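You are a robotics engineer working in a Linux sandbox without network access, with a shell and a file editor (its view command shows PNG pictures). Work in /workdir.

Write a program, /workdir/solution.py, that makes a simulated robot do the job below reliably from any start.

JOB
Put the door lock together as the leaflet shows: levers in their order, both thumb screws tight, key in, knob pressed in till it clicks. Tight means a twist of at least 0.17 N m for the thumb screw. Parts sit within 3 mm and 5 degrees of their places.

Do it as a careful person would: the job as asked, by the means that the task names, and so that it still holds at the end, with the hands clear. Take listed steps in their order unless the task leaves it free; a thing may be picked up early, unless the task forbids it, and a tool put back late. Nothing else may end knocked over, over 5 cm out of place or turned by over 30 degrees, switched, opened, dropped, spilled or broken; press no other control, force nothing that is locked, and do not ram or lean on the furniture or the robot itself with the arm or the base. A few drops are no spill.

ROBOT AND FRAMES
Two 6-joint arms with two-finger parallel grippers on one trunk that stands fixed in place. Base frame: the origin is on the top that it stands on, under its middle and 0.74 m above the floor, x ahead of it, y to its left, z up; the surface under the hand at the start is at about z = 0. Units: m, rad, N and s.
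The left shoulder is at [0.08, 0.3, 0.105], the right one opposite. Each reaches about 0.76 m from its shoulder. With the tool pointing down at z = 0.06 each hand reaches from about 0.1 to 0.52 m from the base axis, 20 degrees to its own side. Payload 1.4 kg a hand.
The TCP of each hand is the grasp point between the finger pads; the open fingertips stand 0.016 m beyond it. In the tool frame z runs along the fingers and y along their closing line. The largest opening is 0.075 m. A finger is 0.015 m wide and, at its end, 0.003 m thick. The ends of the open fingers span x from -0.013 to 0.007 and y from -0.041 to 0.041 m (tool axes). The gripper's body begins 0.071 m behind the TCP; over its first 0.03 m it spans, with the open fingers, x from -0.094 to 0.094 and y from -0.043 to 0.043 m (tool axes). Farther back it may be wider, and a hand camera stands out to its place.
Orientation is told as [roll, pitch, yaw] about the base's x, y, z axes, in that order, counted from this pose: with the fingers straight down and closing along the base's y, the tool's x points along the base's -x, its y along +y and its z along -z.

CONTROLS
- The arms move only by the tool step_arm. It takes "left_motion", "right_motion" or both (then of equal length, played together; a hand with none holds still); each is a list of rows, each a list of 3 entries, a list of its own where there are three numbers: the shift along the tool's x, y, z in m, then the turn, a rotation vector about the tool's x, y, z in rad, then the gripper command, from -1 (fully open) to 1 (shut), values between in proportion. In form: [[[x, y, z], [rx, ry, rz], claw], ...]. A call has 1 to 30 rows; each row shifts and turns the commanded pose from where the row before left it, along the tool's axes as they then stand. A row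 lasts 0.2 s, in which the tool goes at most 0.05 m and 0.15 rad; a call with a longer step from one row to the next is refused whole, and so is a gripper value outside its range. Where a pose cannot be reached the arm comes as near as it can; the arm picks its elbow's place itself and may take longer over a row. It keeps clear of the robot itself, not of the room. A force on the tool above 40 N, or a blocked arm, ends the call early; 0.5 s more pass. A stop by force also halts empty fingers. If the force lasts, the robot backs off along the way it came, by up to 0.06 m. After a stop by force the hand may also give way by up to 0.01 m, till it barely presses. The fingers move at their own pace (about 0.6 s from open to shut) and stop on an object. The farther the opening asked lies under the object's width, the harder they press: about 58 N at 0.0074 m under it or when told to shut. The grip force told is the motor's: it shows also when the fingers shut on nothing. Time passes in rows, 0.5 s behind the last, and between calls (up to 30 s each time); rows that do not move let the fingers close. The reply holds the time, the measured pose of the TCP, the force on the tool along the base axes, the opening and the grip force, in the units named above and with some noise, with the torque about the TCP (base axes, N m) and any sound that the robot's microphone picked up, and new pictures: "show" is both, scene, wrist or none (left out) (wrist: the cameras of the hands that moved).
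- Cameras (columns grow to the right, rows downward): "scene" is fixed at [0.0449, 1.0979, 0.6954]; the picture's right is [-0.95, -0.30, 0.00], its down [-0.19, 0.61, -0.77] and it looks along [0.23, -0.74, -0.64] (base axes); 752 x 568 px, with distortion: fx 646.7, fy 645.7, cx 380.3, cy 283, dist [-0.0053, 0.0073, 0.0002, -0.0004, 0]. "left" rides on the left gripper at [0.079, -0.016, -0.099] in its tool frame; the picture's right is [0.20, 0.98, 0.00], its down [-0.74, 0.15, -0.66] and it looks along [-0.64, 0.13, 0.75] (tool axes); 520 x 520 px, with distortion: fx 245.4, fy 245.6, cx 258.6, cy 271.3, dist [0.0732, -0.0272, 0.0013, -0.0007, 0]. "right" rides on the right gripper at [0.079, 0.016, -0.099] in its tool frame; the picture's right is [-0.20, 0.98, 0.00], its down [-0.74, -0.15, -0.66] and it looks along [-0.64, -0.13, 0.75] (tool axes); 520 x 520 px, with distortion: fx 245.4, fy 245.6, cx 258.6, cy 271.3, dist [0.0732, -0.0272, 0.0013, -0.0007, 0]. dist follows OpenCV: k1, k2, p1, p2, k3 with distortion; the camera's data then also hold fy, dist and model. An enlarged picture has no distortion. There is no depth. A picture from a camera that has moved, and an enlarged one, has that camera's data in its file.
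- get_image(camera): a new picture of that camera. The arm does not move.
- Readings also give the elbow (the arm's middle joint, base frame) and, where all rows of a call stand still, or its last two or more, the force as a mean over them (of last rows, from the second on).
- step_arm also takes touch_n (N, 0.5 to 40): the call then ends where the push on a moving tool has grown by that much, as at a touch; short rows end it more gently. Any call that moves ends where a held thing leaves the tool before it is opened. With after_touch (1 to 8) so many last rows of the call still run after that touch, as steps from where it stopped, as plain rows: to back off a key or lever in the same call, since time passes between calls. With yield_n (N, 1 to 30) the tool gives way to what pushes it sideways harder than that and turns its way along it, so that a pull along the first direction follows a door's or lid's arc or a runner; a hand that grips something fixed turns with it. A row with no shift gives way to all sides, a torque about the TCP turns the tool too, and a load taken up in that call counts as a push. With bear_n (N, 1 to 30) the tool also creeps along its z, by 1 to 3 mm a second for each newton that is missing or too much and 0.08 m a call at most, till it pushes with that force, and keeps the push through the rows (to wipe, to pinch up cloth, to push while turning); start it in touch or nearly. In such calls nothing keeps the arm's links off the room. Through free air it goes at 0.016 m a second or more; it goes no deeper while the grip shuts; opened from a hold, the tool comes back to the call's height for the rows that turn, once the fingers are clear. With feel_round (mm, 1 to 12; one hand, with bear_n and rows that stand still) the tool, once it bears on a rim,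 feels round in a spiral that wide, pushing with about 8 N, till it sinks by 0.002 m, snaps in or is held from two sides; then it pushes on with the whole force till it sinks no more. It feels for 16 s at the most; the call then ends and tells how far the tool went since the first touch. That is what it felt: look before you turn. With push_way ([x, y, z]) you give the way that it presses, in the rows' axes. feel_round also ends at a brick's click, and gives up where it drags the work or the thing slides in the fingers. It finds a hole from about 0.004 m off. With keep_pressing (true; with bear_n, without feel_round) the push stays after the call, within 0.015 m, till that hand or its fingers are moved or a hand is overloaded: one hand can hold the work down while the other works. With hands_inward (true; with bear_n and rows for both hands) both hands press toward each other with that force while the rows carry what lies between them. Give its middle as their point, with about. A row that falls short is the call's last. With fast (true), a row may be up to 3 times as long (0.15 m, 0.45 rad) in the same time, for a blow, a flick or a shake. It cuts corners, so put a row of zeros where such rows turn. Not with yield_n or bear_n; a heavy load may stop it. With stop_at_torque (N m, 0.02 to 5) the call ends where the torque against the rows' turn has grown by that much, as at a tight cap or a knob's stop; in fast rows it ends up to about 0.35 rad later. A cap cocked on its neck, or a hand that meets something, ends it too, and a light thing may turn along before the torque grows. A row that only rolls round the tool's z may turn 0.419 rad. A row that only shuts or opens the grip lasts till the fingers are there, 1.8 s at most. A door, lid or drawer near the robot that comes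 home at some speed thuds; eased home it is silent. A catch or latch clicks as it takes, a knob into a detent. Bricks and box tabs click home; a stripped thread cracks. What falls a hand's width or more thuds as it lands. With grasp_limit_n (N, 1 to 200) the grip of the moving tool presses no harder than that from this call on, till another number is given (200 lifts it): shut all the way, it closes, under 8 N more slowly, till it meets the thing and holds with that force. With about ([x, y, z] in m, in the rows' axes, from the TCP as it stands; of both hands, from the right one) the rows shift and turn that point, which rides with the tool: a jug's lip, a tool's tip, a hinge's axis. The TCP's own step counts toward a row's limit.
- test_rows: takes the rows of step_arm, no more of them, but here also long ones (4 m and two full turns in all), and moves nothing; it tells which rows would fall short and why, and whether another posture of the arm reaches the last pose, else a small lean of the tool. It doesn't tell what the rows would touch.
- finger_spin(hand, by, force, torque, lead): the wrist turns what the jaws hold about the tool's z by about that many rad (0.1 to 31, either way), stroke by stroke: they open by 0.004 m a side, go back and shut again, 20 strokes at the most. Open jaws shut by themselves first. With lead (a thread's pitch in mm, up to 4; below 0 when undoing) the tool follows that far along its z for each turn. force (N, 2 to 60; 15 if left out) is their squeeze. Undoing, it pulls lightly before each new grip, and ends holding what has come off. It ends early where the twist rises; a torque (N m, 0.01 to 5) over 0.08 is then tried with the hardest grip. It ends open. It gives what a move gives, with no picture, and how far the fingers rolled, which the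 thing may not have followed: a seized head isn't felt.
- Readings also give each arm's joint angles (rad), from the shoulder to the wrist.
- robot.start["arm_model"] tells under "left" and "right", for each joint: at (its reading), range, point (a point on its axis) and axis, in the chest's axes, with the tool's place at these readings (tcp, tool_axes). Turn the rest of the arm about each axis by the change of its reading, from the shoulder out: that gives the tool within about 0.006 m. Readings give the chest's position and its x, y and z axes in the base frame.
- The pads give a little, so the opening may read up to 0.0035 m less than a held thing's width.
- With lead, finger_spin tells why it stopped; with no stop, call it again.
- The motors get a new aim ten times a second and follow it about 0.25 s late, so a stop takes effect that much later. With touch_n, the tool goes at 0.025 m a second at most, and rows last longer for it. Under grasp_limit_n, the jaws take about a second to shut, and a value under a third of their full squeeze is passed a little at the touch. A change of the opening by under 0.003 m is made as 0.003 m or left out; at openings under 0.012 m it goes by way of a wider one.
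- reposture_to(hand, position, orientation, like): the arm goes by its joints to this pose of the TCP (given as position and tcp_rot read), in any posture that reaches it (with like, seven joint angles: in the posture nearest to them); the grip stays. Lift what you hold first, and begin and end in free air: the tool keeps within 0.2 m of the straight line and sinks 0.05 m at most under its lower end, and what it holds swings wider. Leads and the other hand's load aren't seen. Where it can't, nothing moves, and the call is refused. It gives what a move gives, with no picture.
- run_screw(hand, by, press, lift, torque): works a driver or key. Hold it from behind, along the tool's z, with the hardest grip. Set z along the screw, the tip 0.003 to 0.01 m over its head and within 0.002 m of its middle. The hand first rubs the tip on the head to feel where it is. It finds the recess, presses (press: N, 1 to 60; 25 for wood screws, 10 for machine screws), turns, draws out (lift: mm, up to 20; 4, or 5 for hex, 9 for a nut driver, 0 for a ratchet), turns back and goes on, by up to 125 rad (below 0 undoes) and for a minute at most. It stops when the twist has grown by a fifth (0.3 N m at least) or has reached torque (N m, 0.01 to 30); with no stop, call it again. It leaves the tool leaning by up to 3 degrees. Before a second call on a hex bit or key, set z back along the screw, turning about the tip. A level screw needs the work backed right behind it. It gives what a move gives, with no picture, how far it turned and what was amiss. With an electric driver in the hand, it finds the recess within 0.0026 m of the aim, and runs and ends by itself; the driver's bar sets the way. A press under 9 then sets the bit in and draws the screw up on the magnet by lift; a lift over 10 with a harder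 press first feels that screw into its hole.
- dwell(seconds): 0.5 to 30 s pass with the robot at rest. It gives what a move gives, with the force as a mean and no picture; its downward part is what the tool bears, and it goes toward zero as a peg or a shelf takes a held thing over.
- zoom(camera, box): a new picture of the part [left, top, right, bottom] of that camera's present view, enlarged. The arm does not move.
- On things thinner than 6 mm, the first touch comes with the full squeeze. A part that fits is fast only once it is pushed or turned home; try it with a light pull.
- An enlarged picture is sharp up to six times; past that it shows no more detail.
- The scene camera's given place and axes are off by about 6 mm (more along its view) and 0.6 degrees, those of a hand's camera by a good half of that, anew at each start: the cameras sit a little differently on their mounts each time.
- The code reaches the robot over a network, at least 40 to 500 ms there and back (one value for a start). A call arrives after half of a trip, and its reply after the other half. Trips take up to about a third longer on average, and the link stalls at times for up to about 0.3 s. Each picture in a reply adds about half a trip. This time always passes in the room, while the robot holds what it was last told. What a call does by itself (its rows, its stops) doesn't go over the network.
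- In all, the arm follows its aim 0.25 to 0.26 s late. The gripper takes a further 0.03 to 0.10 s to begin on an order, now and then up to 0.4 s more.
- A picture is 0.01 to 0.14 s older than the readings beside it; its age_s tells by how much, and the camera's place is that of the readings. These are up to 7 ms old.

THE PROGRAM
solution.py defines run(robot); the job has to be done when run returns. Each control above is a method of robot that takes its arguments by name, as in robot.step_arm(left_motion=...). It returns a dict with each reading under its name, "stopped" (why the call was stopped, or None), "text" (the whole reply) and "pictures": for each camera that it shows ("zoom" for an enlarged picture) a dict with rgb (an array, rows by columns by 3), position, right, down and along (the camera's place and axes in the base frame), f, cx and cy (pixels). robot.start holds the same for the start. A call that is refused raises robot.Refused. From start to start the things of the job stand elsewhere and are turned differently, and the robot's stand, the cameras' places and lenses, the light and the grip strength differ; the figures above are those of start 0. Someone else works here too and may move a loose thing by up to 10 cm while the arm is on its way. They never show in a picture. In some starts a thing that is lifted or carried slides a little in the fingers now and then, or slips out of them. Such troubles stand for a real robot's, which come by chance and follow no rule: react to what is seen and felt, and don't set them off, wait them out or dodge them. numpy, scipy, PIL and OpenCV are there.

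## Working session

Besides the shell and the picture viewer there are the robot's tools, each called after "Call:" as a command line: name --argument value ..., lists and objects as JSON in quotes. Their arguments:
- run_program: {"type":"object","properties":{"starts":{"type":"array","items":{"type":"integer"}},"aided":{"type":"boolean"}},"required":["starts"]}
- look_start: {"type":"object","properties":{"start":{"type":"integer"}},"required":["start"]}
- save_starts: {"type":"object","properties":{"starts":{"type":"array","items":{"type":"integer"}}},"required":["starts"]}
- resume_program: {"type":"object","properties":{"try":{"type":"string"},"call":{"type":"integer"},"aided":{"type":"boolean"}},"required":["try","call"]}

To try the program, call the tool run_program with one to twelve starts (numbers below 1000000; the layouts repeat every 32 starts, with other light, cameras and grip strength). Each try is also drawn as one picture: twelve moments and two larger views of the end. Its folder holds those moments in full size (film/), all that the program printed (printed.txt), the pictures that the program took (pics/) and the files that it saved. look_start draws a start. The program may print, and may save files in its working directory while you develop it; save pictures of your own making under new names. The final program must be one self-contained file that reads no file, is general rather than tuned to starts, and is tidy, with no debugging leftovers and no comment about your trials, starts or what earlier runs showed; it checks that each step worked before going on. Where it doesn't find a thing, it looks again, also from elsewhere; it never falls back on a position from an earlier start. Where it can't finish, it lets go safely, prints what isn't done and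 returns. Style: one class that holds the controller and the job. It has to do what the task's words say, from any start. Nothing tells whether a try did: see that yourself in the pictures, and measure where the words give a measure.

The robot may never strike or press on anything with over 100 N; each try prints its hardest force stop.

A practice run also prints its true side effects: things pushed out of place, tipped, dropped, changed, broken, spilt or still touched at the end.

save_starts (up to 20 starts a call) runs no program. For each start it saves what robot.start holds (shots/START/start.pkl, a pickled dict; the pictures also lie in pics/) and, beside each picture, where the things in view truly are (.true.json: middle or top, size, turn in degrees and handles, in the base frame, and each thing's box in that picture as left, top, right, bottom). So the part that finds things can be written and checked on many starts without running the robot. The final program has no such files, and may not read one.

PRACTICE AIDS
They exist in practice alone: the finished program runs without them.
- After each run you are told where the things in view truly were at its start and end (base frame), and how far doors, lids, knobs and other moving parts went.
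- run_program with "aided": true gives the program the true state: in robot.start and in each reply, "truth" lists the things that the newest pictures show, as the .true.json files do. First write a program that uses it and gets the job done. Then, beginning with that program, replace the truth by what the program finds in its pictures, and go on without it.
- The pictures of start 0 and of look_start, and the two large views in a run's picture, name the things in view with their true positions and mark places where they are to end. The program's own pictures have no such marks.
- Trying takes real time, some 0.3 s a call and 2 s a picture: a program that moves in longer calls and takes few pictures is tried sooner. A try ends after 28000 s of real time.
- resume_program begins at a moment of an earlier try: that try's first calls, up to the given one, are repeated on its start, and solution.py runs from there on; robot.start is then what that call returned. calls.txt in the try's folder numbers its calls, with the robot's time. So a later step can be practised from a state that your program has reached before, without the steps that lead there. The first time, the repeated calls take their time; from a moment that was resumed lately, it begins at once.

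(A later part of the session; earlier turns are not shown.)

```bash
cd /workdir && cat src/p4_ctrl.py src/p7_job.py
```

```text
# ---------------------------------------------------------------- the robot at work

JOINTS = [0, 1, 3, 4, 5, 6]
MID = np.array([0, 0.4, 1.5, 1.2, 1.57, 0])
SHOULDER, WRIST = np.array([(0, 1, 0, 0, 0, 0), (0, 0, 0, 1, 1, 1)])
DRAG = np.array([5, 14, 14, 10, 12, 12]) * 1e-3  # how far a moving joint trails its command
SHAKE = np.array([7, 18, 18, -13, 15, 14]) * 1e-3  # a change of command that just frees a resting joint
STIFFNESS = np.array([80, 80, 80, 10, 10, 10])  # N m a radian
WIDE = 0.075
TIGHT = 0.22  # the twist (N m) from which a screw counts as tight, with room for the reading's noise
FIELD = np.array([(0.07, -0.08), (0.64, 0.8)])  # the part of the table that the left arm can work on
BALLS = np.array([(0, 45, 5, 19), (0, -45, 5, 19), (-74, 42, -85, 56), (-74, -42, -85, 56), (-22, 42, -75, 56), (-22, -42, -75, 56),
                  (77, -16, -99, 30), (-44, 0, -170, 40)]) * MM  # about the room that the robot keeps between its hand and itself
# Likely size of the arm's flaws. Per joint: offset, gain, give under weight, play; then the stand's and camera's pose.
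FLAWS = np.array([[40, 30, 30, 40, 30, 50], [3, 8, 8, 10, 4, 3], [1, 20, 20, 150, 150, 10], [3, 1, 1, 1, 1.5, 1.5],
                  [30, 30, 10, 15, 25, 50], [3.5, 3.5, 3.5, 5, 5, 5]]) * 1e-3


class Stuck(Exception):
    """The job cannot go on."""


class Locksmith:
    def __init__(self, robot):
        self.robot, self.chance = robot, np.random.default_rng(0)
        start = robot.start
        model = start['arm_model']['left']
        chest = pose(start['chest position'], np.array(start['chest axes']).T)
        self.rest, self.limits = np.array(model['at'])[JOINTS], np.array(model['range'])[JOINTS]
        self.axes = unit(np.array(model['axis'])[JOINTS]) @ chest[:3, :3].T
        self.points = carry(chest, np.array(model['point'])[JOINTS])
        self.flange = chest @ pose(model['tcp'], squared_up(np.array(model['tool_axes']).T))
        self.screws = np.zeros((6, 4, 4))
        self.screws[:, :3, :3] = np.cross(np.eye(3), self.axes[:, None])
        self.screws[:, :3, 3] = np.cross(self.points, self.axes)
        self.stand, self.local, self.flaws, self.sightings = pose((0, 0, TABLE)), np.eye(4), np.zeros((6, 6)), []
        self.way, self.bias, self.opening, self.held = np.zeros(6), np.zeros(6), WIDE, None
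        self.clicked = self.astray = False
        self.read(start)
        self.command = self.home = self.q
        self.mount = inv(self.chain(self.q)[0]) @ pose_of(start['pictures']['left'])
        self.mount_seen, self.scene = (np.zeros(6), np.zeros((6, 6))), None
        self.fingers = [finger_shape(side) for side in (1, -1)]
        self.body = block(-95, 10, -45, 45, -101, -68)
        self.case = build(case_solids(), pitch=1.8)
        self.parts, self.things, self.merits, self.fixed, self.seated = lock_parts(), {}, {}, [], []
        self.bounds = {'unseen': (block(-1000, 1000, -1000, 1000, 0, 90), np.eye(4))}

    # ------------------------------------------------------------ the arm's model

    def chain(self, q):
        """The tool's pose and the joints' axes and points, as the arm itself reckons them."""
        link, axes, points = np.eye(4), [], []
        for i, screw in enumerate(self.screws):
            angle = (q[..., i] - self.rest[i])[..., None, None]
            link = link @ (np.eye(4) + np.sin(angle) * screw + (1 - np.cos(angle)) * (screw @ screw))
            axes.append(link[..., :3, :3] @ self.axes[i])
            points.append(carry(link, self.points[i]))
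        return link @ self.flange, np.stack(axes, -2), np.stack(points, -2)

    def arm(self, q, way=0, flaws=None):
        """The same as they truly lie in the lock's frame, by the flaws known so far."""
        offset, gain, give, play, stand, _ = np.moveaxis(self.flaws if flaws is None else flaws, -2, 0)
        tool, axes, points = self.chain(q)
        lever = np.sum(np.cross(points - carry(tool, (-0.04, 0, -0.09))[..., None, :], Z) * axes, -1)
        tool, axes, points = self.chain(q + offset + gain * (q - MID) + give * lever + play * way)
        stand = self.local @ self.stand @ pose(stand[..., :3], turn(stand[..., 3:]))
        return stand @ tool, axes @ np.swapaxes(stand[..., :3, :3], -1, -2), carry(stand, points)

    def tool(self):
        return self.arm(self.q, self.way)[0]

    def lens(self, flaws=None):
        """The camera's true pose on the hand."""
        mount = (self.flaws if flaws is None else flaws)[..., 5, :]
        return nudged(self.mount, mount, self.mount[:3, 3])

    @staticmethod
    def jacobian(axes, points, at):
        return np.swapaxes(np.concatenate([np.cross(axes, at[..., None, :] - points), axes], -1), -1, -2)

    def solve(self, goals, seed=None, model=None, firm=1.0, margin=0.03):
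        """Joint angles for tool poses and whether they reach them; with `firm` < 1 the tool's lean may give way."""
        model = model or self.arm
        if seed is None:
            _, axes, points = model(MID)
            out = carry(goals, (-0.044, 0, -0.165)) - points[0]
            heading = np.arctan2(np.sum(out * axes[1], -1), out @ np.cross(axes[1], Z))
            side = (turn(heading[..., None] * Z) @ axes[1])[..., None, :] @ goals[..., :3, :3]
            seed = MID + heading[..., None] * np.eye(6)[0] * np.sign(axes[0, 2])
            seed[..., 5] = np.arctan2(side[..., 0, 0], side[..., 0, 1]) * -np.sign(axes[5, 2])
        low, high = self.limits[:, 0] + margin, self.limits[:, 1] - margin
        q, weight = np.clip(seed + np.zeros(goals.shape[:-2] + (6,)), low, high), np.repeat([1, 0.2 * firm], 3)
        for _ in range(16):
            tool, axes, points = model(q)
            miss = np.concatenate([(goals - tool)[..., :3, 3], turn_of(goals @ inv(tool))], -1) * weight
            if np.abs(miss).max() < 1e-6:
                break
            rates = self.jacobian(axes, points, tool[..., :3, 3]) * weight[:, None]
            for _ in range(2):
                back = np.swapaxes(rates, -1, -2)
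                step = np.linalg.solve(back @ rates + 1e-5 * np.eye(6), back @ miss[..., None])[..., 0]
                rates = rates * ~((q <= low) & (step < 0) | (q >= high) & (step > 0))[..., None, :]
            q = np.clip(q + step / np.maximum(np.abs(step).max(-1, keepdims=True) / 0.4, 1), low, high)
        return q, norm(miss) < 0.3 * MM

    def calibrate(self):
        """Fit the arm's flaws to all sightings of the lock and of the fingers."""
        q, way, seen, pivot, weight = (np.array(v) for v in zip(*self.sightings[:12], *self.sightings[12:][-60:]))
        for _ in range(3):
            trials = self.flaws + np.vstack([np.zeros(36), 1e-5 * np.eye(36)]).reshape(37, 1, 6, 6)
            miss = twist_to(self.arm(q, way, trials)[0] @ self.lens(trials), seen, pivot)
            miss = (weight @ miss[..., None])[..., 0]
            miss = (miss / np.sqrt(1 + np.sum(miss[0] ** 2, -1, keepdims=True) / 30)).reshape(37, -1)
            rates, prior = (miss[0] - miss[1:]) / 1e-5, np.diag(FLAWS.ravel() ** -2.0)
            pull = -prior @ self.flaws.ravel()
            prior[30:, 30:] += self.mount_seen[1]
            pull[30:] += self.mount_seen[1] @ (self.mount_seen[0] - self.flaws[5])
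            self.flaws = self.flaws + np.linalg.solve(rates @ rates.T + prior, rates @ miss[0] + pull).reshape(6, 6)

    # ------------------------------------------------------------ moving

    def read(self, reply):
        self.reply, self.q = reply, np.array(reply['left_joint angles'])[JOINTS]
        self.gap = reply['left_finger_gap']
        self.clicked |= any(sound in reply.get('text', '').partition('heard')[2] for sound in ('click', 'snap'))

    def rows(self, line):
        """The steps of the tool between joint angles."""
        tools = self.chain(np.array(line))[0]
        steps = inv(tools[:-1]) @ tools[1:]
        return [[step[:3, 3].tolist(), spin.tolist(), 1 - 2 * self.opening / WIDE] for step, spin in zip(steps, turn_of(steps))]

    def play(self, commands, **limits):
        """Send joint commands, one a row. Tells whether all were carried out."""
        line = [self.command]
        for command in np.clip(commands, self.limits[:, 0] + 0.002, self.limits[:, 1] - 0.002):
            line += list(np.linspace(line[-1], command, int(self.stride(line[-1], command) / 0.045) + 2)[1:])
        for first in range(0, len(line) - 1, 30):
            self.read(self.robot.step_arm(left_motion=self.rows(line[first:first + 31]), **limits))
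            self.command = line[first:first + 31][-1]
            if self.reply['stopped'] or 'out of reach' in self.reply['text']:
                self.command, self.astray = self.q + self.bias, True
                return False
        return True

    def stride(self, a, b):
        """The length of a step between joint angles: the tool's shift, or its turn at 0.32 m a radian."""
        step = inv(self.chain(a)[0]) @ self.chain(b)[0]
        return np.maximum(norm(step[..., :3, 3]), 0.32 * norm(turn_of(step)))

    def resync(self):
        """After the robot has changed its own command, give it a known one. This needs free air."""
        command = np.clip(self.q + self.bias, self.limits[:, 0] + 0.01, self.limits[:, 1] - 0.01)
        tool = self.chain(command)[0]
        try:
            self.read(self.robot.reposture_to(hand='left', position=tool[:3, 3].tolist(), like=np.insert(command, 2, 0).tolist(),
                                              orientation=Rotation.from_matrix(tool[:3, :3] * (-1, 1, -1)).as_euler('xyz').tolist()))
            self.command, self.astray = command, False
        except self.robot.Refused:
            pass

    def glide(self, path, pace, free=True, **limits):
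        """Follow joint angles at so many m a row, leading each joint by its drag. In free air, learn its sag."""
        path = np.vstack([self.q, path])
        rows = np.r_[0, np.cumsum(self.stride(path[:-1], path[1:]) / pace + 1e-9)]
        times = np.linspace(0, rows[-1], int(np.ceil(rows[-1])) + 1)
        line = np.stack([np.interp(times, rows, column) for column in path.T], 1)
        lead = np.tanh(np.diff(line, axis=0) / 0.002)
        lead = np.vstack([lead[:1], (lead[1:] + lead[:-1]) / 2, lead[-1:]])
        done = self.play(line + self.bias + DRAG * lead, **limits)
        self.way = np.where(np.abs(lead[-1]) > 0.5, np.sign(lead[-1]), self.way)
        if done and free:
            self.learn(path[-1], 0.35 * (np.abs(lead[-1]) > 0.9))
        return done

    def learn(self, aim, gain):
        """Take up a share of each joint's miss, and most of what friction cannot account for."""
        miss = aim - self.q
        self.bias = self.bias + gain * miss + np.sign(miss) * np.maximum(np.abs(miss) - np.where(gain, 0.007, 1.5 * DRAG), 0) * (1 - gain)

    def shake(self, aim, joints=1, free=True, size=2.3, press=0.0):
        """Bring joints to rest at their aims by a dying quiver, which takes the friction out. Else the shoulder only presses."""
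        sizes = np.linspace(size, 1, 8) * (-1) ** np.arange(8)
        still = np.where(SHOULDER, self.q + self.bias + press, self.command)
        self.play(np.where(joints, aim + self.bias, still) + np.outer(np.r_[sizes, 0], SHAKE * joints))
        self.way = self.way * (1 - joints)
        if free:
            self.learn(np.where(joints, aim, self.q), (0.4 + 0.3 * WRIST) * joints)

    def dip(self, angle, free=False):
        """Turn the shoulder alone, which raises or lowers the hand along a true arc. Tells whether nothing held it back."""
        way = np.sign(angle - self.q[1])
        lead = self.bias[1] + way * DRAG[1]
        end = self.q[1] + lead
        while (angle - self.q[1]) * way > 0.003:
            ahead = (end - lead - self.q[1]) * way
            if ahead > 0.02 or self.reply['stopped']:
                return False
            end += way * np.clip((angle - self.q[1]) * way, 0.006, 0.1 if free else max(0.026 - ahead, 0.006))
            command = np.where(SHOULDER, end, self.command)
            self.play(np.linspace(self.command, command, int(norm(command - self.command) / 0.012) + 2)[1:])
        return True

    def line_to(self, goal, count=6):
        """Joint angles along the straight way of the tool to a pose."""
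        here = self.tool()
        way = twist_to(here, goal, here[:3, 3])
        return self.solve(nudged(here, np.outer(np.arange(1, count + 1) / count, way), here[:3, 3]), self.q, margin=0.01)[0]

    def set_fingers(self, opening, **limits):
        self.opening = float(np.clip(opening, 0, WIDE))
        self.play([self.command] * 3, **limits)

    # ------------------------------------------------------------ keeping clear

    def known(self, *skip):
        """All things (shape, pose) that are known to lie on the table."""
        return self.fixed + [thing for name, thing in self.things.items() if name not in skip]

    def room(self, points, skip=(), most=0.03):
        """How far points lie from the table and the known things, up to a limit."""
        flat = points.reshape(-1, 3)
        out, low, high = np.minimum(flat[:, 2] - TABLE, most), flat.min(0), flat.max(0)
        for shape, place in self.known(*skip) + list(self.bounds.values()):
            middle = carry(place, shape.middle)
            if norm(np.maximum(np.maximum(low - middle, middle - high), 0)) < shape.size / 2 + most:
                out = np.minimum(out, distance(shape, carry(inv(place), flat), most))
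        return out.reshape(points.shape[:-1])

    def clearance(self, q, opening, skip=(), most=0.012, load=None):
        """The least room round the hand, the wrist and a load (points in the tool's frame) at joint angles."""
        tool, axes, points = self.arm(q)
        hand = hand_points(round(opening, 3))
        wrist = np.stack([points[..., 3, :], points[..., 4, :] + 0.03 * axes[..., 4, :], points[..., 5, :]], -2)
        fine, out = hand[:, 3] < 6 * MM, self.room(wrist, skip, 0.045 + most).min(-1) - 0.045
        for some in (hand[fine], hand[~fine]):
            out = np.minimum(out, (self.room(carry(tool, some[:, :3]), skip, most + some[:, 3].max()) - some[:, 3]).min(-1))
        if load is not None:
            out = np.minimum(out, self.room(carry(tool, load), skip, most).min(-1))
        return np.minimum(out, most)

    def elbow_room(self, q):
        """About how far the hand keeps from the shoulder, the upper arm and the robot's pole."""
        tool, _, points = self.chain(q)
        balls, foot, out = carry(tool, BALLS[:, :3]), self.points[0] * (1, 1, 0), np.inf
        for a, b, radius in ((foot, foot + 0.08 * Z, 0.06), (points[..., 1:2, :], points[..., 2:3, :], 0.03), (0 * X, 0.4 * Z - 0.2 * X, 0.05)):
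            share = np.clip(np.sum((balls - a) * (b - a), -1) / norm(b - a) ** 2, 0, 1)[..., None]
            out = np.minimum(out, (norm(balls - a - share * (b - a)) - BALLS[:, 3]).min(-1) - radius)
        return out

    def allowed(self, path):
        """Whether the robot would follow these joint angles; it is asked only where the hand comes near its body."""
        if self.elbow_room(path).min() > 0.025:
            return True
        line = np.vstack([self.command, path[::-1][::1 + len(path) // 30][::-1] + self.bias])
        return 'fall short' not in self.robot.test_rows(left_motion=self.rows(line))['text']

    def ways_to(self, goal):
        """Paths to joint angles, from the straight one to ever higher and wider ones."""
        ends = np.array([self.q, goal])
        tools, _, points = self.arm(ends)
        out = (tools[:, :3, 3] - points[:, 0]) * (1, 1, 0)
        easier = unit(out) * (np.clip(norm(out), 0.27, np.maximum(norm(out) - 0.06, 0.3)) - norm(out))[:, None]
        for height in (-1, 0.05, 0.07, 0.09, 0.115, 0.14, 0.17, 0.21):
            for drawn in (0 * easier, easier)[:1 + (height > 0.06)]:
                rise = np.maximum(height - tools[:, 2, 3], 0)[:, None] * Z
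                via = self.solve(pose([0.5 * rise + drawn * (norm(out) < 0.27)[:, None] / 4, rise + drawn]) @ tools, ends, firm=0.2)[0]
                marks = np.array([ends[0], via[0, 0], via[1, 0], via[1, 1], via[0, 1], ends[1]])
                counts = (self.stride(marks[:-1], marks[1:]) / 0.012).astype(int) + 2
                yield np.vstack([marks[:1]] + [np.linspace(a, b, n)[1:] for a, b, n in zip(marks, marks[1:], counts)])

    def travel(self, goal):
        """Go to joint angles by the lowest way that keeps clear of everything, also of things that may have been moved."""
        if self.astray:
            self.resync()
        self.local, best = np.eye(4), None
        load = carry(self.held.grip, thinned(self.held.shape.skin, 5 * MM)) if self.held else None
        for path in self.ways_to(goal):
            room = self.clearance(path, max(self.gap, self.opening), most=0.025, load=load)
            gone = np.r_[0, np.cumsum(self.stride(path[:-1], path[1:]))]
            left, lowest = gone[-1] - gone, carry(self.arm(path)[0], TIP * Z[None] if load is None else load)[..., 2].min(1)
            spare = min((room - np.minimum(np.minimum(room[0] + 0.15 * gone, room[-1] + 0.15 * left) - MM, 0.014)).min(),
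                        (lowest - np.minimum(np.minimum(lowest[0] + 0.3 * gone, lowest[-1] + 0.3 * left) - 0.01, 0.04)).min())
            if (best is None or spare > best[0]) and spare > -0.03 and self.allowed(path[1:]):
                best = spare, path, np.minimum(0.004 + 1.3 * room, 0.012 + 0.6 * np.minimum(gone, left))
                if spare >= 0:
                    break
        return best is not None and self.glide(best[1][1:], np.clip(best[2][1:], 0.005, 0.028 if self.held else 0.038))


    # ------------------------------------------------------------ tightening and pressing

    def upright(self, tip):
        """The tool's pose with the fingers straight down, their tips at a point and the wrist unrolled."""
        tools = pose(tip + TIP * Z) @ spun(np.outer(np.arange(0, 360, 5) * DEG, Z)) @ spun(np.pi * Y)
        q, reached = self.solve(tools)
        return tools[np.argmin(np.abs(q[:, 5]) + 9 * ~reached)]

    def come_over(self, tool, opening):
        """Bring the empty hand to rest just above a pose at the lock, checking by sight."""
        self.opening = opening
        if not any(self.travel(self.above(tool, rise)) for rise in (0.03, 0.04)):
            raise Stuck('the hand found no way to the lock')
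        self.anchor(self.look(self.case.middle, 0.15))
        self.settle(pose(0.014 * Z) @ tool)
        self.see_lock(self.look(self.case.middle, 0.12))
        self.settle(pose(0.005 * Z) @ tool)

    def tighten(self, name):
        """Turn a screw down in strokes till the jaws slip on its head with enough twist. Tells whether it got tight."""
        arc = self.upright(carry(self.parts[name].seat, 0.0167 * Z)) @ spun(np.outer(np.linspace(-1.65, 1.65, 34), Z))
        self.come_over(arc[0], 0.034)
        self.shift(arc[0], 0.003, False)
        path, twists, squeeze = self.solve(arc)[0], [], 40
        for stroke in range(24):
            if stroke:
                self.set_fingers(0, grasp_limit_n=squeeze if stroke > 2 else 15)
            self.glide(path[1:], 0.04, False)
            twists.append(self.reply['left_wrist_torque'][2])
            self.set_fingers(0.034, grasp_limit_n=200)
            twist = min(twists[-2:]) - np.median(twists[:5])  # the first strokes run freely and show the arm's own friction
            if twist > TIGHT or self.astray:
                break
            squeeze += 10 * (twist > TIGHT / 2)
            self.glide(path[-2::-1], 0.042)
            self.shake(path[0])
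        self.lift(0.03 * Z)
        return twist > TIGHT

    def press(self, name):
        """Press on a part's top with the fingertips, ever harder, till it clicks. Tells whether it did."""
        shape, place = self.things[name]
        tool = self.upright(carry(place, shape.high[2] * Z))
        self.come_over(tool, 0.012)
        self.shift(pose(-2 * MM * Z) @ tool, 0.002, False)
        rest = self.command
        _, axes, points = self.arm(self.q)
        give = -self.jacobian(axes, points, carry(tool, TIP * Z))[2] / STIFFNESS
        for force in range(8, 37, 4):
            if not self.play(np.linspace(self.command, rest + force * give, 5)[1:]) or self.clicked:
                break
        if not self.astray:
            self.play(np.linspace(self.command, rest, 9)[1:])
        self.lift(0.025 * Z)
        return self.clicked

    # ------------------------------------------------------------ the job

    def fasten(self, name):
        """Tighten a screw that is set in; set it in anew if it does not take."""
        for _ in range(3):
            if self.tighten(name):
                self.note(name, self.parts[name].seat)
                return
            if not self.sits(name, 7 * MM, 1.4):
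                self.seated.remove(name)
                self.fit_part(name)
        raise Stuck(f'the {name} would not get tight')

    def click_in(self, name):
        if not (self.clicked or self.press(name) or self.press(name)):
            raise Stuck(f'the {name} did not click')

    def withdraw(self):
        """Set down what the hand holds and take the hand away from the lock."""
        if self.holding():
            self.lift((self.entry(self.held.name, self.tool() @ self.held.grip) + 0.012) * Z)
            self.put_down()
        self.held = None
        self.travel(self.home)

    def work(self):
        steps = [(f'put in the {name}', self.fit_part, name) for name in self.parts]
        steps[-2:-2] = [(f'tighten the {name}', self.fasten, name) for name in ('first screw', 'second screw')]
        steps.append(('press the knob in', self.click_in, 'knob'))
        try:
            self.find_lock()
            self.find_parts()
            while steps:
                _, step, name = steps[0]
                step(name)
                steps.pop(0)
            print('The lock is put together.')
        except (Stuck, self.robot.Refused) as trouble:
            print(f'Stopped: {trouble}. Not done: ' + ', '.join(step[0] for step in steps) + '.')
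        self.withdraw()


def run(robot):
    Locksmith(robot).work()
```

```bash
cd /workdir && cat src/p5_see.py; cat dev/harness.py dev/exp.py dev/ck.py
```

```text
    # ------------------------------------------------------------ looking

    def look(self, point, radius):
        """An enlarged picture of the hand camera round a point."""
        seen = carry(inv(self.tool() @ self.lens()), point)
        lens = self.robot.start['pictures']['left']
        size, slope = np.array(lens['rgb'].shape[1::-1]), seen[:2] / max(seen[2], 0.02)
        bend = 1 + min(slope @ slope, 1.5) * lens['dist'][0]
        half = np.clip(lens['f'] * radius / max(seen[2], 0.02), size.min() / 12, size.min() / 2)
        centre = np.clip((lens['cx'], lens['cy']) + lens['f'] * slope * bend, half, size - half)
        box = np.round(np.r_[centre - half, centre + half]).astype(int).tolist()
        view = make_view(self.robot.zoom(camera='left', box=box)['pictures']['zoom'])
        self.q = view.q = self.solve(view.pose @ inv(self.mount), self.q, self.chain, margin=-0.1)[0]
        view.pose = self.tool() @ self.lens()
        return view

    def overlook(self, point):
        """An enlarged picture of the scene camera round a point on the lock, its pose corrected by the lock; or None."""
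        whole, first = make_view(self.robot.start['pictures']['scene']), self.scene is None
        whole.pose = self.stand @ whole.pose if first else self.scene
        half = np.array(whole.rgb.shape[1::-1]) / (8 if first else 12)
        box = np.round(np.tile(project(whole, point)[0], 2) + np.r_[-half, half]).astype(int).tolist()
        view = make_view(self.robot.zoom(camera='scene', box=box)['pictures']['zoom'])
        view.pose, view.tool = whole.pose @ inv(pose_of(self.robot.start['pictures']['scene'])) @ view.pose, self.tool()
        marks = joined(self.fixed + self.lock()[1:] if first else self.lock(), self.case.middle, 0.2)
        fit = self.track(view, marks, np.eye(4), *((12, 2) if first else (1, 0.2)), self.apart_from(view, marks))
        if fit.score < 0.35:
            return None
        self.scene, view.pose = inv(fit.pose) @ whole.pose, inv(fit.pose) @ view.pose
        return self.overlook(point) if first else view

    def hand_in(self, view):
        """The fingers and the gripper's body as things (shape, pose) in a view."""
        tool = view.pose @ inv(self.lens()) if view.tool is None else view.tool
        return [(finger, tool @ pose(side * self.gap / 2 * Y)) for finger, side in zip(self.fingers, (1, -1))] + [(self.body, tool)]

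    def in_the_way(self, view, *skip):
        """What may hide a part in a view. The board and what is flat on it are left out."""
        hand, things = self.hand_in(view), [thing for thing in self.known(*skip) if thing[0].high[2] > 8 * MM or thing[0].core is not None]
        if self.held and self.held.name not in skip:
            things.append((self.held.shape, hand[-1][1] @ self.held.grip))
        return hand + things

    def apart_from(self, view, marks):
        return [thing for thing in self.in_the_way(view) if not any(thing is mark for mark in marks.members)]

    def lock(self):
        """The case and, once it is on, the cover."""
        return self.fixed[:1] + [self.things[name] for name in self.seated if name == 'cover']

    def track(self, view, shape, expected, shift, angle, others):
        """The best fit of a shape near an expected pose, with doubts in mm and degrees."""
        middle, prior = carry(expected, shape.middle), spread(shift, angle)
        ray = unit(middle - view.pose[:3, 3])
        steps = (0, -1, 1, -2, 2)[:1 + 2 * min(int(np.max(angle) * DEG * shape.size / 0.004), 2)]
        depths = (0, -1, 1)[:1 + 2 * (np.max(shift) > 3)]
        guesses = [nudged(expected, np.r_[ray * d * np.max(shift) * MM, ray * a * np.max(angle) * DEG], middle)
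                   for a in steps for d in depths]
        starts = [expected] + [place for _, place in slide(view, shape, guesses, 2.5 * np.max(shift) * MM, others)[:3]]
        fits = [refine(view, shape, place, prior, others, (5, 3, 1.5), expected, 600) for place in starts]
        return refine(view, shape, max(fits, key=lambda fit: fit.score).pose, prior, others, (1.5, 1, 0.7), expected)

    def see_fingers(self):
        """Learn from the open fingers how the camera truly sits on the hand."""
        view = self.look(self.tool()[:3, 3], 0.06)
        view.pose = self.mount
        both = joined([(finger, pose(side * self.gap / 2 * Y)) for finger, side in zip(self.fingers, (1, -1))], 0 * Z, 0.1)
        starts = pose(3 * MM * np.vstack([0 * X, np.eye(3), -np.eye(3)]))
        fit = max((refine(view, both, start, spread(4, 0.3), (), (6, 4, 2, 1, 0.7), np.eye(4)) for start in starts),
                  key=lambda fit: fit.score)
        if fit.score > 0.45:
            doubt = np.linalg.inv(spread(0.4, 0.3))
            shift = np.eye(6)
            shift[:3, 3:] = np.cross(np.eye(3), self.mount[:3, 3]).T
            self.flaws[5] = twist_to(self.mount, inv(fit.pose) @ self.mount, self.mount[:3, 3])
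            self.mount_seen = self.flaws[5].copy(), np.linalg.inv(shift @ doubt @ shift.T)
        return fit.score > 0.45

    def anchor(self, view, shift=2.5, angle=1):
        """Correct the view's pose and the arm's model by the case and the board, where enough of them is in sight."""
        pivot = ground(view, np.array(view.rgb.shape[1::-1]) / 2)
        marks = joined(self.fixed + self.lock()[1:], pivot, 0.2)
        others = self.apart_from(view, marks)
        fit = self.track(view, marks, np.eye(4), shift, angle, others)
        if fit.score < 0.4 or fit.count < 300:
            return False
        fit = refine(view, marks, fit.pose, spread(20, 5), others, (1, 0.7))
        seen = inv(fit.pose) @ view.pose
        rates = self.jacobian(*self.arm(view.q)[1:], pivot)
        doubt = 6 * np.linalg.inv(fit.info) + 0.0008 ** 2 * rates @ rates.T + np.linalg.inv(spread(0.15, 0.04))
        self.sightings.append((view.q, self.way, seen, pivot, np.linalg.inv(np.linalg.cholesky(doubt))))
        self.local = np.eye(4)
        self.calibrate()
        view.pose = self.tool() @ self.lens()
        fit = refine(view, marks, view.pose @ inv(seen), spread(0.7, 0.2), self.apart_from(view, marks), (1, 0.7), np.eye(4))
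        self.local = inv(fit.pose)
        view.pose = self.local @ view.pose
        return True

    def vantages(self, point, reach, slopes, skip=(), aim=(27, 0)):
        """Joint angles, clear of everything, from which the camera sees a point so far up and aside; their slopes."""
        ways = [(h, s, r) for s in slopes for h in range(0, 360, 30 if s else 360) for r in range(0, 360, 30)]
        frames = Rotation.from_euler('ZXZ', np.array(ways) + (0, 180, 0), degrees=True).as_matrix()
        cameras = pose(point - reach * frames[:, :, 2], frames @ turn(-np.array([*aim, 0]) * DEG))
        q, reached = self.solve(cameras @ inv(self.lens()), margin=0.08)
        things = [thing for thing in self.known(*skip) + [v for k, v in self.bounds.items() if k != 'unseen'] if thing[0].high[2] > 0]
        reached &= [ok and in_sight(point[None] + 8 * MM * Z, eye, things)[0] for ok, eye in zip(reached, cameras[:, :3, 3])]
        reached &= self.elbow_room(q) > 0.025
        if reached.any():
            reached[reached] = self.clearance(q[reached], max(self.gap, self.opening), most=0.02) > 0.015
        return q[reached], np.array(ways)[reached, 1]

    def view_of(self, point, reach, radius, slope=28, unlike=(), skip=()):
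        """Move to where the camera sees a point at about this slope, from another side than before, and look."""
        best = np.inf, None
        for stretch, aim, extra in ((1, (27, 0), 0), (0.8, (27, 0), 0.7), (1.25, (27, 0), 0.7), (1, (20, 28), 1.5), (1, (20, -28), 1.5),
                                    (0.62, (27, 0), 2.5), (1.5, (27, 0), 2.5), (1.3, (15, 30), 2.5), (1.3, (15, -30), 2.5)):
            q, slopes = self.vantages(point, reach * stretch, (0, 15, 28, 40, 52), skip, aim) if best[0] > extra + 1.5 else ((), ())
            if len(q):
                cost = 0.6 * norm((q - self.q) * (1, 1, 1, 1, 1, 0.4)) + ((slopes - slope) / 18) ** 2 + extra
                ways = unit((self.arm(q)[0] @ self.lens())[:, :3, 3] - point)
                for before in unlike:
                    cost += 4 * np.exp(-(norm(ways - unit(before.pose[:3, 3] - point)) / 0.5) ** 2)
                best = min(best, (cost.min(), q[cost.argmin()]), key=lambda each: each[0])
        return self.look(point, radius) if best[1] is not None and self.travel(best[1]) else None

    # ------------------------------------------------------------ finding the lock and its parts

    def case_in(self, view):
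        """The pose of the case in a view, tried from the darkest places on; or None."""
        rows, columns = np.mgrid[40:view.rgb.shape[0]:55, 40:view.rgb.shape[1]:55].reshape(2, -1)
        hand, spots = self.hand_in(view), ground(view, np.c_[columns, rows], 0.015)
        dark = cv2.blur(view.rgb.max(2), (41, 41))[rows, columns] + 255.0 * ~in_sight(spots, view.pose[:3, 3], hand)
        for _ in range(6):
            spot = spots[dark.argmin()]
            dark[norm(spots - spot) < 0.07] += 255
            guesses = lying_about(self.case, [np.eye(3)], 1, spot * (1, 1, 0))[0][::2]
            fits = [refine(view, self.case, place, spread(20, 4), hand, (8, 6, 4, 3, 2, 1), most=800)
                    for _, place in slide(view, self.case, guesses, 0.07, hand, shrink=6, level=True)[:5]]
            fit = max(fits, key=lambda each: each.score)
            if fit.score > 0.47 and fit.share > 0.8 and fit.count > 150:
                return fit.pose
        return None

    def find_lock(self):
        """Find the case, take it for the frame of reference and learn the arm's flaws from several sights of it."""
        for out, heading, reach in ((0.3, -10, 0.3), (0.3, -10, 0.36), (0.3, -40, 0.3), (0.3, 20, 0.3), (0.4, -10, 0.3), (0.3, 50, 0.3)):
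            view = self.view_of(self.points[0] * (1, 1, 0) + out * turn(Z * heading * DEG)[:, 0], reach, 0.2, 0)
            place = view and self.case_in(view)
            if place is not None:
                break
        else:
            raise Stuck('the lock case was not found')
        level = pose(place[:3, 3] * (1, 1, 0), turn(Z * np.arctan2(place[1, 0], place[0, 0])))
        self.stand = inv(level) @ self.stand
        self.fixed = [(shape, np.eye(4)) for shape in [self.case] + board_shapes()]
        self.bounds['leaflet'] = block(-570, -25, 0, 200, 0, 300), pose((0, 0.168, TABLE), tipped(-27, 0))
        self.bounds['shoulder'] = block(-42, 42, -42, 42, 0, 140), self.stand @ pose(self.points[0] * (1, 1, 0))
        self.bounds['foot'] = block(-38, 38, -102, 102, 0, 22), self.bounds['shoulder'][1]
        fingers, view.pose = self.see_fingers(), inv(place) @ view.pose
        self.anchor(view)
        for reach, slopes in ((0.25, (0, 20)), (0.38, (50,)), (0.36, (35, 50)), (0.25, (20, 35)), (0.42, (50,)), (0.3, (20, 35, 50))):
            q = self.vantages(self.case.middle, reach, slopes)[0]
            if len(q):
                apart = [norm((q - before) * (2, 1, 1, 1, 1, 0.5)) for before in [self.q] + [each[0] for each in self.sightings]]
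                self.travel(q[np.min(apart, 0).argmax()])
                fingers = fingers or self.see_fingers()
                self.anchor(self.look(self.case.middle, 0.13), 8, 2.5)
        if len(self.sightings) < 3:
            raise Stuck('the lock case could not be seen well')

    def remainder(self, view, *skip):
        """A view with all blanked out that the hand and the known things account for."""
        eye, size = view.pose[:3, 3], view.rgb.shape[:2]
        scale = px_per_mm(view, ground(view, np.array(size[::-1]) / 2))
        grid = ground(view, np.mgrid[1:size[0]:4, 1:size[1]:4][::-1].reshape(2, -1).T, 0.002)
        solid = [thing for thing in self.in_the_way(view, *skip) if not any(thing is mark for mark in self.fixed)]
        free = in_sight(grid, eye, solid + [v for k, v in self.bounds.items() if k != 'unseen'])
        free &= (np.abs(carry(inv(self.stand), grid)[:, :2] - FIELD.mean(0)) < np.ptp(FIELD, axis=0) / 2).all(1) & (unit(eye - grid)[:, 2] > 0.4)
        mask = cv2.resize(free.reshape(len(range(1, size[0], 4)), -1).astype(np.uint8), size[::-1])
        edges = outline(joined(self.fixed, 0 * Z, 1), np.eye(4), eye, solid)[0]
        return altered(blanked(view, cv2.erode(mask, disc(3 * scale + 5)), edges, 1.6 * scale + 2), scale=scale)

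    @staticmethod
    def cluster_at(view, spot):
        """The points of the cluster of sharp edges at a spot in a remainder, or None. Mere lines do not count."""
        strong, blobs = sharp(view), []
        labels = ndimage.label(cv2.dilate(strong, disc(7 * view.scale)))[0] * strong
        for label in np.flatnonzero(np.bincount(labels.ravel())[1:] > 50 * view.scale) + 1:
            tensors = view.tensor[labels == label]
            xx, xy, yy = (tensors / (tensors[:, :1] + tensors[:, 2:])).mean(0)
            points = ground(view, np.argwhere(labels == label)[:, ::-1], spot[2])
            if np.hypot(xx - yy, 2 * xy) < 0.9 and norm(points - spot).min() < 0.035:
                blobs.append(points[norm(points - spot) < 0.16])
        return min(blobs, key=lambda points: (norm(points - spot).min() + 0.012) / len(points) ** 0.5, default=None)

    def judge(self, view, name, place, prior, widths):
        """Fit a part to a view (widths in mm); its merit tells how well the edges of both account for each other."""
        shape = self.parts[name].shape
        scale = px_per_mm(view, carry(place, shape.middle))
        fit = refine(view, shape, place, prior, view.others, np.maximum(scale * np.array(widths), 0.7))
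        fit.merit = fit.bulk = 0.0
        if fit.count and len(view.sharp):
            near = cKDTree(project(view, carry(fit.pose, shape.skin[::1 + len(shape.skin) // 400]))[0]).query(view.sharp)[0] < 7 * scale
            met = cKDTree(project(view, fit.points)[0]).query(view.sharp)[0] < scale + 2
            shown = min(fit.share, fit.count * 0.8 * MM / shape.size)
            fit.merit, fit.bulk = fit.score * (shown * (met & near).sum() / (near.sum() + 3)) ** 0.5, met.sum() / scale
        return fit

    def triangulate(self, views, name, place):
        """Fit a part to each of some views in turn, each fit being what the next one expects."""
        part, fits = self.parts[name], []
        prior, shape = spread((8, 8, 5), (part.sway, part.sway, 9)), part.shape
        for view, widths in zip([*views, views[0]], [(2.5, 1.3, 0.6)] + [(3, 1.6, 0.8, 0.4, 0.25)] * (len(views) - 1) + [(1.3, 0.6, 0.25)]):
            fits.append(self.judge(view, name, place, prior, widths))
            place, prior = fits[-1].pose, np.linalg.inv(3 * np.linalg.inv(fits[-1].info) + np.linalg.inv(spread(0.7, 0.3)))
            place = levelled(shape, place) if name == 'spring' else place
        afloat = max(self.room(carry(place, shape.skin), views[0].skip).min() - 2.5 * MM, 0)
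        merits = np.array([fit.merit for fit in fits[1:]])
< truncated lines 221-228 >
...und = [self.remainder(view, *names) for view in views], []
        shown = {name: [coiled(view, spot) for view in plain] if name == 'spring' else plain for name in names}
        for view in {id(view): view for each in shown.values() for view in each}.values():
            view.skip, view.others, view.sharp = names, self.in_the_way(view, *names), np.argwhere(sharp(view))[::5, ::-1]
        for k, view in enumerate(plain):
            points = self.cluster_at(view, spot)
            if points is None:
                continue
            middle, span = (points.min(0) + points.max(0)) / 2, norm(np.ptp(points, axis=0))
            middle[2] = 0.014 - self.room(np.r_[middle[:2], 0.012][None], names)[0]
            for name in names:
                part, turns = self.parts[name], shown[name][k:] + shown[name][:k]
                reach, shrink = min(abs(span - 0.9 * part.shape.size) / 2 + 0.014, 0.07), int(np.clip(2.6 * view.scale, 3, 8))
                starts = [place for guesses in lying_about(part.shape, part.rests, part.fold, middle) if span > 0.4 * part.shape.size
                          for _, place in slide(turns[0], part.shape, guesses, reach, turns[0].others, shrink, level=True)[:2]]
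                starts += [home for home in part.homes if norm(home[:2, 3] - spot[:2]) < 0.07]
                prior = spread((10, 10, 5), (part.sway, part.sway, 8))
                found += [(self.judge(turns[0], name, start, prior, (3.5, 2, 1, 0.5)), name, turns) for start in starts]
        found.sort(key=lambda each: -each[0].merit * each[0].bulk ** 0.2)
        fits = sorted((self.triangulate(turns, name, fit.pose) for fit, name, turns in found[:10]), key=lambda fit: -fit.worth)
        for trial in range(24):
            if not fits or not 0.1 < fits[0].merit < 0.5 + 0.1 * (trial < 6):
                break
            best = fits[min(trial % 3 // 2, len(fits) - 1)]
            shape, sway, turns = self.parts[best.name].shape, 1.3 * self.parts[best.name].sway * DEG, shown[best.name][::(-1) ** trial]
            guesses = nudged(best.pose, self.chance.normal(size=(6, 6)) * (0, 0, 0.004, sway, sway, 0.003 / shape.size), carry(best.pose, shape.middle))
            start = slide(turns[0], shape, guesses, 0.008, turns[0].others, 4, level=True)[0][1]
            fits = sorted(fits + [self.triangulate(turns, best.name, start)], key=lambda fit: -fit.worth)
        return fits

    def busy_spots(self, views):
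        """Points on the table, and how densely edges of more than one direction that nothing accounts for lie round each."""
        spots = carry(self.stand, np.mgrid[FIELD[0, 0]:FIELD[1, 0]:0.005, FIELD[0, 1]:FIELD[1, 1]:0.005, 0.02:0.021].reshape(3, -1).T)
        total, count = np.zeros(len(spots)), 0.5
        for view in views:
            rest, pixels = self.remainder(view), project(view, spots)[0]
            edges = rest.tensor * (sharp(rest) / (rest.tensor[..., 0] + rest.tensor[..., 2] + 1))[..., None].astype(np.float32)
            xx, xy, yy = cv2.GaussianBlur(edges, (0, 0), 9 * rest.scale).transpose(2, 0, 1) * rest.scale
            seen = in_picture(rest, pixels)
            x, y = np.round(pixels[seen]).astype(int).T
            total[seen] += (xx + yy - np.hypot(xx - yy, 2 * xy))[y, x]
            count = count + seen
        return spots, total / count

    def missing(self):
        """The parts whose place is not surely known; of the two like screws only one."""
        names = [name for name in self.parts if self.merits.get(name, 0) < 1.2 * self.parts[name].clear]
        return [name for name in names if name != 'second screw' or 'first screw' not in names]

    def examine(self, spot):
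        """Look at a spot from two sides and note the parts that lie there."""
        views, radius = [], 0.125
        for _ in range(2):
            view = self.view_of(spot, 0.24, 0.15, unlike=views)
            if view is None:
                continue
            self.anchor(view)
            if not views:
                points = self.cluster_at(self.remainder(view, *self.missing()), spot)
                if points is None:
                    continue
                spot, radius = (points.min(0) + points.max(0)) / 2, np.clip(norm(np.ptp(points, axis=0)) / 2 + 0.035, 0.06, 0.125)
            views.append(self.look(spot, radius))
        while views and self.missing():
            fits = self.identify(views, spot, self.missing())
            if not fits or fits[0].merit <= self.merits.get(fits[0].name, self.parts[fits[0].name].clear):
                return
            name, shape = fits[0].name, self.parts[fits[0].name].shape
            self.note(name, fits[0].pose, fits[0].merit)
            if distance(shape, carry(inv(fits[0].pose), spot[None]), 0.02)[0] < 0.02:
                return

    def search(self, centres, tries):
        """Look down on these places, then closely at the busiest spots, till no part is missing or so many were in vain."""
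        views = []
        for centre in centres:
            view = self.view_of(np.array([*centre[:2], 0]), 0.32, 0.2, 0)
            if view:
                self.anchor(view, 4, 1)
                views.append(view)
        spots, heat = self.busy_spots(views)
        for home in [home for name in self.missing() for home in self.parts[name].homes[:1]]:
            heat[norm((spots - home[:3, 3])[:, :2]).argmin()] += 0.15
        while self.missing() and tries and heat.max() > 0.01:
            spot, before = spots[heat.argmax()], dict(self.merits)
            self.examine(spot)
            tries -= self.merits == before
            heat[norm(spots - spot) < 0.03] = 0
            for shape, place in (self.things[name] for name in self.merits if self.merits[name] != before.get(name)):
                heat *= distance(shape, carry(inv(place), spots), 0.04) ** 3 / 0.04 ** 3
        return not self.missing()

    def find_parts(self, near=None):
        """Find the parts that are missing: near a place if one is given, then all over the table."""
        rounds = [([(x, y) for i, x in enumerate(xs) for y in ys[::(-1) ** i]], 9)
                  for xs, ys in (((0.22, 0.01, -0.2, -0.41), (-0.14, 0.1)), ((-0.45, -0.3, -0.1, 0.12, 0.3), (0.2, -0.02, -0.2)))]
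        if near is not None:
            rounds[:0] = [([near], 2), ([near + 0.1 * turn(Z * a * DEG)[:, 0] for a in (45, 135, 225, 315)], 4)]
        for centres, tries in rounds:
            if self.search(centres, tries) or len(self.things) == len(self.parts):
                break
        self.merits = dict.fromkeys(self.things, 1)
        self.bounds.pop('unseen', None)

    def note(self, name, place, merit=1.0):
        self.things[name], self.merits[name] = (self.parts[name].shape, place), merit

    def forget(self, name):
        self.things.pop(name, None)
        self.merits.pop(name, None)
"""logging, overlays and checkpoints round the real class"""
import os,pickle,traceback,time,json,functools
import lock as L
from lock import *
from d import draw,pp,NAMES
np.set_printoptions(precision=1,suppress=True,linewidth=250)
class Rob:
    def __init__(s,robot,log): s.r=robot; s.start=robot.start; s.n=0; s.log=log; s.Refused=robot.Refused; s.truth={}; s.t=0; s.spent={}
    def __getattr__(s,name):
        f=getattr(s.r,name)
        def call(**k):
            s.n+=1; t0=time.time(); r=f(**k); s.last=r; s.spent[name]=s.spent.get(name,0)+time.time()-t0
            for t in r.get('truth',[]): s.truth[t['name']]=t
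            if 'time' in r: s.t=r['time']
            if name not in('zoom','test_rows','get_image'):
                extra=[l for l in r['text'].split('\n') if not l.startswith(('left_','right_','time','chest','left joints allow'))]
                kk={a:b for a,b in k.items() if a!='left_motion'}
                line='   [%d] %s %s %s z%.1f F%s T%.2f gap%.1f g%.0f %s %s'%(s.n,name[:4],len(k.get('left_motion',[])),kk or '',r['left_position'][2]*1e3,np.array(r['left_ft_force']),r['left_wrist_torque'][2],r['left_finger_gap']*1e3,r['left_grasp_force'],'STOP '+r['stopped'] if r['stopped'] else '',' '.join(extra)[:300])
                s.log(line)
            return r
        return call
class Dev(Locksmith):
    def log(s,*a):
        with open('log.txt','a') as f: print(*a,file=f)
    def ov(s,view,items,tag,others=None):
        os.makedirs('ov',exist_ok=True)
        cv2.imwrite('ov/%04d_%s.jpg'%(s.robot.n,tag.replace(' ','_')),draw(view,items,s.hand_in(view) if others is None else others,scale=2,gamma=.7,rad=14),[1,85])
    def keep(s,tag):
        d={k:v for k,v in vars(s).items() if k not in('robot','parts','fingers','case','body','things','fixed','reply','held','v')}
        d['things']={n:p for n,(_,p) in s.things.items()}; d['n']=s.robot.n; d['board']=s.fixed[1][1]; d['start']={k:v for k,v in s.robot.start.items()}
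        d['held']=s.held and {k:v for k,v in vars(s.held).items() if k!='shape'}
        pickle.dump(d,open('ck_%s.pkl'%tag.replace(' ','_'),'wb')); s.log('== checkpoint',tag,'call',s.robot.n,'t %.0f'%s.robot.t,'real %.0f'%(time.time()-s.t0),{k[:4]:round(v) for k,v in s.robot.spent.items()})
    @classmethod
    def make(c,robot,ck=None):
        s=c.__new__(c); R=Rob(robot,s.log)
        if ck:
            d=pickle.load(open(ck,'rb')); now=robot.start; R.start=d.pop('start'); R.n=d.pop('n')
        s.__init__(R)
        if ck:
            vars(s).update(d); s.things={n:(s.parts[n].shape,p) for n,p in d['things'].items()}
            s.held=d['held'] and NS(shape=s.parts[d['held']['name']].shape,**d['held'])
            s.fixed=[(s.case,np.eye(4))]+[(b,d.get('board',np.eye(4))) for b in board_shapes()]
            if 'left_joint angles' in now: s.read(now)
        s.t0=time.time(); return s
    def look(s,*a):
        s.v=super().look(*a); return s.v
    def examine(s,spot):
        b=set(s.things); t=time.time(); super().examine(spot); s.log('examine',spot[:2]*1e3,'->',[(n,pp(s.things[n][1]).round()) for n in set(s.things)-b],'%.0fs'%(time.time()-t))
    def identify(s,views,spot,names):
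        F=super().identify(views,spot,names); seen=[]
        for f in F:
            if f.name not in [a for a,_ in seen]: seen.append((f.name,round(float(f.merit),2)))
        s.log('  id',s.robot.n,seen[:3])
        for k,v in enumerate(views): s.ov(v,[(s.parts[F[0].name].shape,F[0].pose)] if F else [],'id%d'%k)
        return F
    def plan(s,name,k=0):
        t=time.time(); P=super().plan(name,k)
        if P is None: s.log('PLAN',name,'NONE',pp(s.things[name][1])); s.keep('noplan '+name); return P
        G=s.parts[name].grips[P.index]; g=P.goal@G
        s.log('PLAN',name,k,'final' if P.final else 'STAGE','at',P.tool[:3,3]*1e3,'tip',carry(G,TIP*Z)*1e3,'w %.1f+%.0f'%(s.parts[name].widths[P.index]*1e3,P.slack*1e3),'lean %.0f/%.0f'%tuple(np.degrees(np.arccos(-np.array([P.tool[2,2],g[2,2]]).clip(-1,1)))),'goal',pp(P.goal).round(),'%.0fs'%(time.time()-t)); return P
    def fit_part(s,name): super().fit_part(name); s.keep(name)
    def fasten(s,name): super().fasten(name); s.keep('tight '+name)
    def find_lock(s): super().find_lock(); s.keep('lock')
    def find_parts(s,near=None):
        s.log('FIND',s.missing() if s.things else 'all'); super().find_parts(near); s.log('FOUND; missing',s.missing()); s.keep('found' if near is None else 'refound')
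    def travel(s,q):
        r=super().travel(q)
        if not r: s.log('TRAVEL failed')
        return r
    def resight(s,view,name,expected,prior,others):
        f=super().resight(view,name,expected,prior,others); sh=s.parts[name].shape; d=twist_to(expected,f.pose,carry(expected,sh.middle))
        who=traceback.extract_stack()[-2].name
        s.log('  %s %d %s score %.2f n %d'%(who,s.robot.n,name,f.score,f.count),d[:3]*1e3,np.degrees(d[3:]))
        if who!='see_grip' or prior[0][0]>1: s.ov(view,[(sh,f.pose)],who,others)
        return f
    def watch(s):
        l=s.local; p=super().watch(); h=s.held; P=s.parts[h.name]; g=getattr(s,'goal',P.seat); d=twist_to(g,p,carry(g,P.shape.middle*(1,1,h.name=='spring')))
        s.log('  WATCH %d off'%s.robot.n,d[:3]*1e3,np.degrees(d[3:]),'L',twist_to(l,s.local,p[:3,3])[:3]*1e3,s.true(h.name) if h.name=='knob' else '')
        s.ov(s.v,[(h.shape,p)]+s.lock(),'watch'); return p
    def insert(s,goal):
        s.goal=goal; r=super().insert(goal); s.log('INSERT ->',r); return r
    def locate(s,name,views,G):
        p=super().locate(name,views,G); P=s.parts[name]
        if p is None: s.log('  locate none'); s.ov(views[-1],[(P.shape,G[0])],'locate'); return p
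        d=twist_to(G[0],p,carry(G[0],P.shape.middle)); s.log('  locate',s.robot.n,len(views),d[:3]*1e3,np.degrees(d[3:])); s.ov(views[-1],[(P.shape,p)]+s.lock(),'locate'); return p
    def sits(s,name,*a):
        r=super().sits(name,*a); s.log('SITS',name,r,s.true(name)); return r
    def true(s,name):
        return [(t['centre'],t.get('yaw'),t.get('tilt')) for t in s.robot.last.get('truth',[]) if NAMES.get(t['name'],'').split()[-1:]==name.split()[-1:] and ('lever' not in name or NAMES[t['name']]==name)]
    def let_go(s,*a):
        s.log('LET GO',s.held and s.held.name,s.holding()); super().let_go(*a)
    def take(s,plan):
        r=super().take(plan); s.log('TAKE ->',r,'gap %.1f'%(s.gap*1e3)); return r
    def dip(s,a,f=False): q=s.q[1]; r=super().dip(a,f); s.log('  dip %.0f -> %.0f'%((a-q)*1e3,(s.q[1]-q)*1e3),'' if r else 'HELD','lag %.0f'%((s.command-s.q-s.bias)[1]*1e3)); return r
    def shake(s,aim,joints=1,*a):
        q=s.q; super().shake(aim,joints,*a); s.log('  shake',np.round((aim-q)*1e3*joints),'miss',np.round((s.q-np.where(joints,aim,q))*1e3))
    def anchor(s,view,*a):
        p=view.pose; r=super().anchor(view,*a); s.log('  anchor',s.robot.n,r,twist_to(p,view.pose,ground(view,(260,260)))[:3]*1e3); return r
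    def tighten(s,n): r=super().tighten(n); s.log('TIGHTEN',n,r); return r
    def press(s,n): r=super().press(n); s.log('PRESS',n,r); return r
    def overlook(s,p):
        v=super().overlook(p); s.log('  overlook',s.robot.n,v is not None)
        pass
        return v
    def snap(s,p,tag,slope=28,n=2,reach=.24,r=.1):
        V=[]
        for k in range(n):
            v=s.view_of(np.array(p)*MM,reach,.16,slope,V); s.anchor(v); v=s.look(np.array(p)*MM,r); V.append(v)
        pickle.dump([altered(v) for v in V],open('snap_%s.pkl'%tag,'wb'))
from harness import *
def run(robot):
    cfg=json.load(open('/workdir/dev/cfg.json')); s=Dev.make(robot,cfg.get('ck'))
    try:
        if 'parts' not in cfg: s.work()
        else:
            if not cfg.get('ck'): s.find_lock(); s.find_parts()
            for name in cfg['parts']:
                if name in s.parts: s.fit_part(name)
                else: exec(name)
    except Exception: print(traceback.format_exc()[-500:]); s.log(traceback.format_exc())
    print(len(s.seated),s.robot.n,round(time.time()-s.t0))
from harness import *
class Nul:
    Refused=Exception
    def __init__(s): s.start={}
def load(ck):
    os.chdir('/workdir/view')
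    s=Dev.make(Nul(),ck); s.log=print; return s
```

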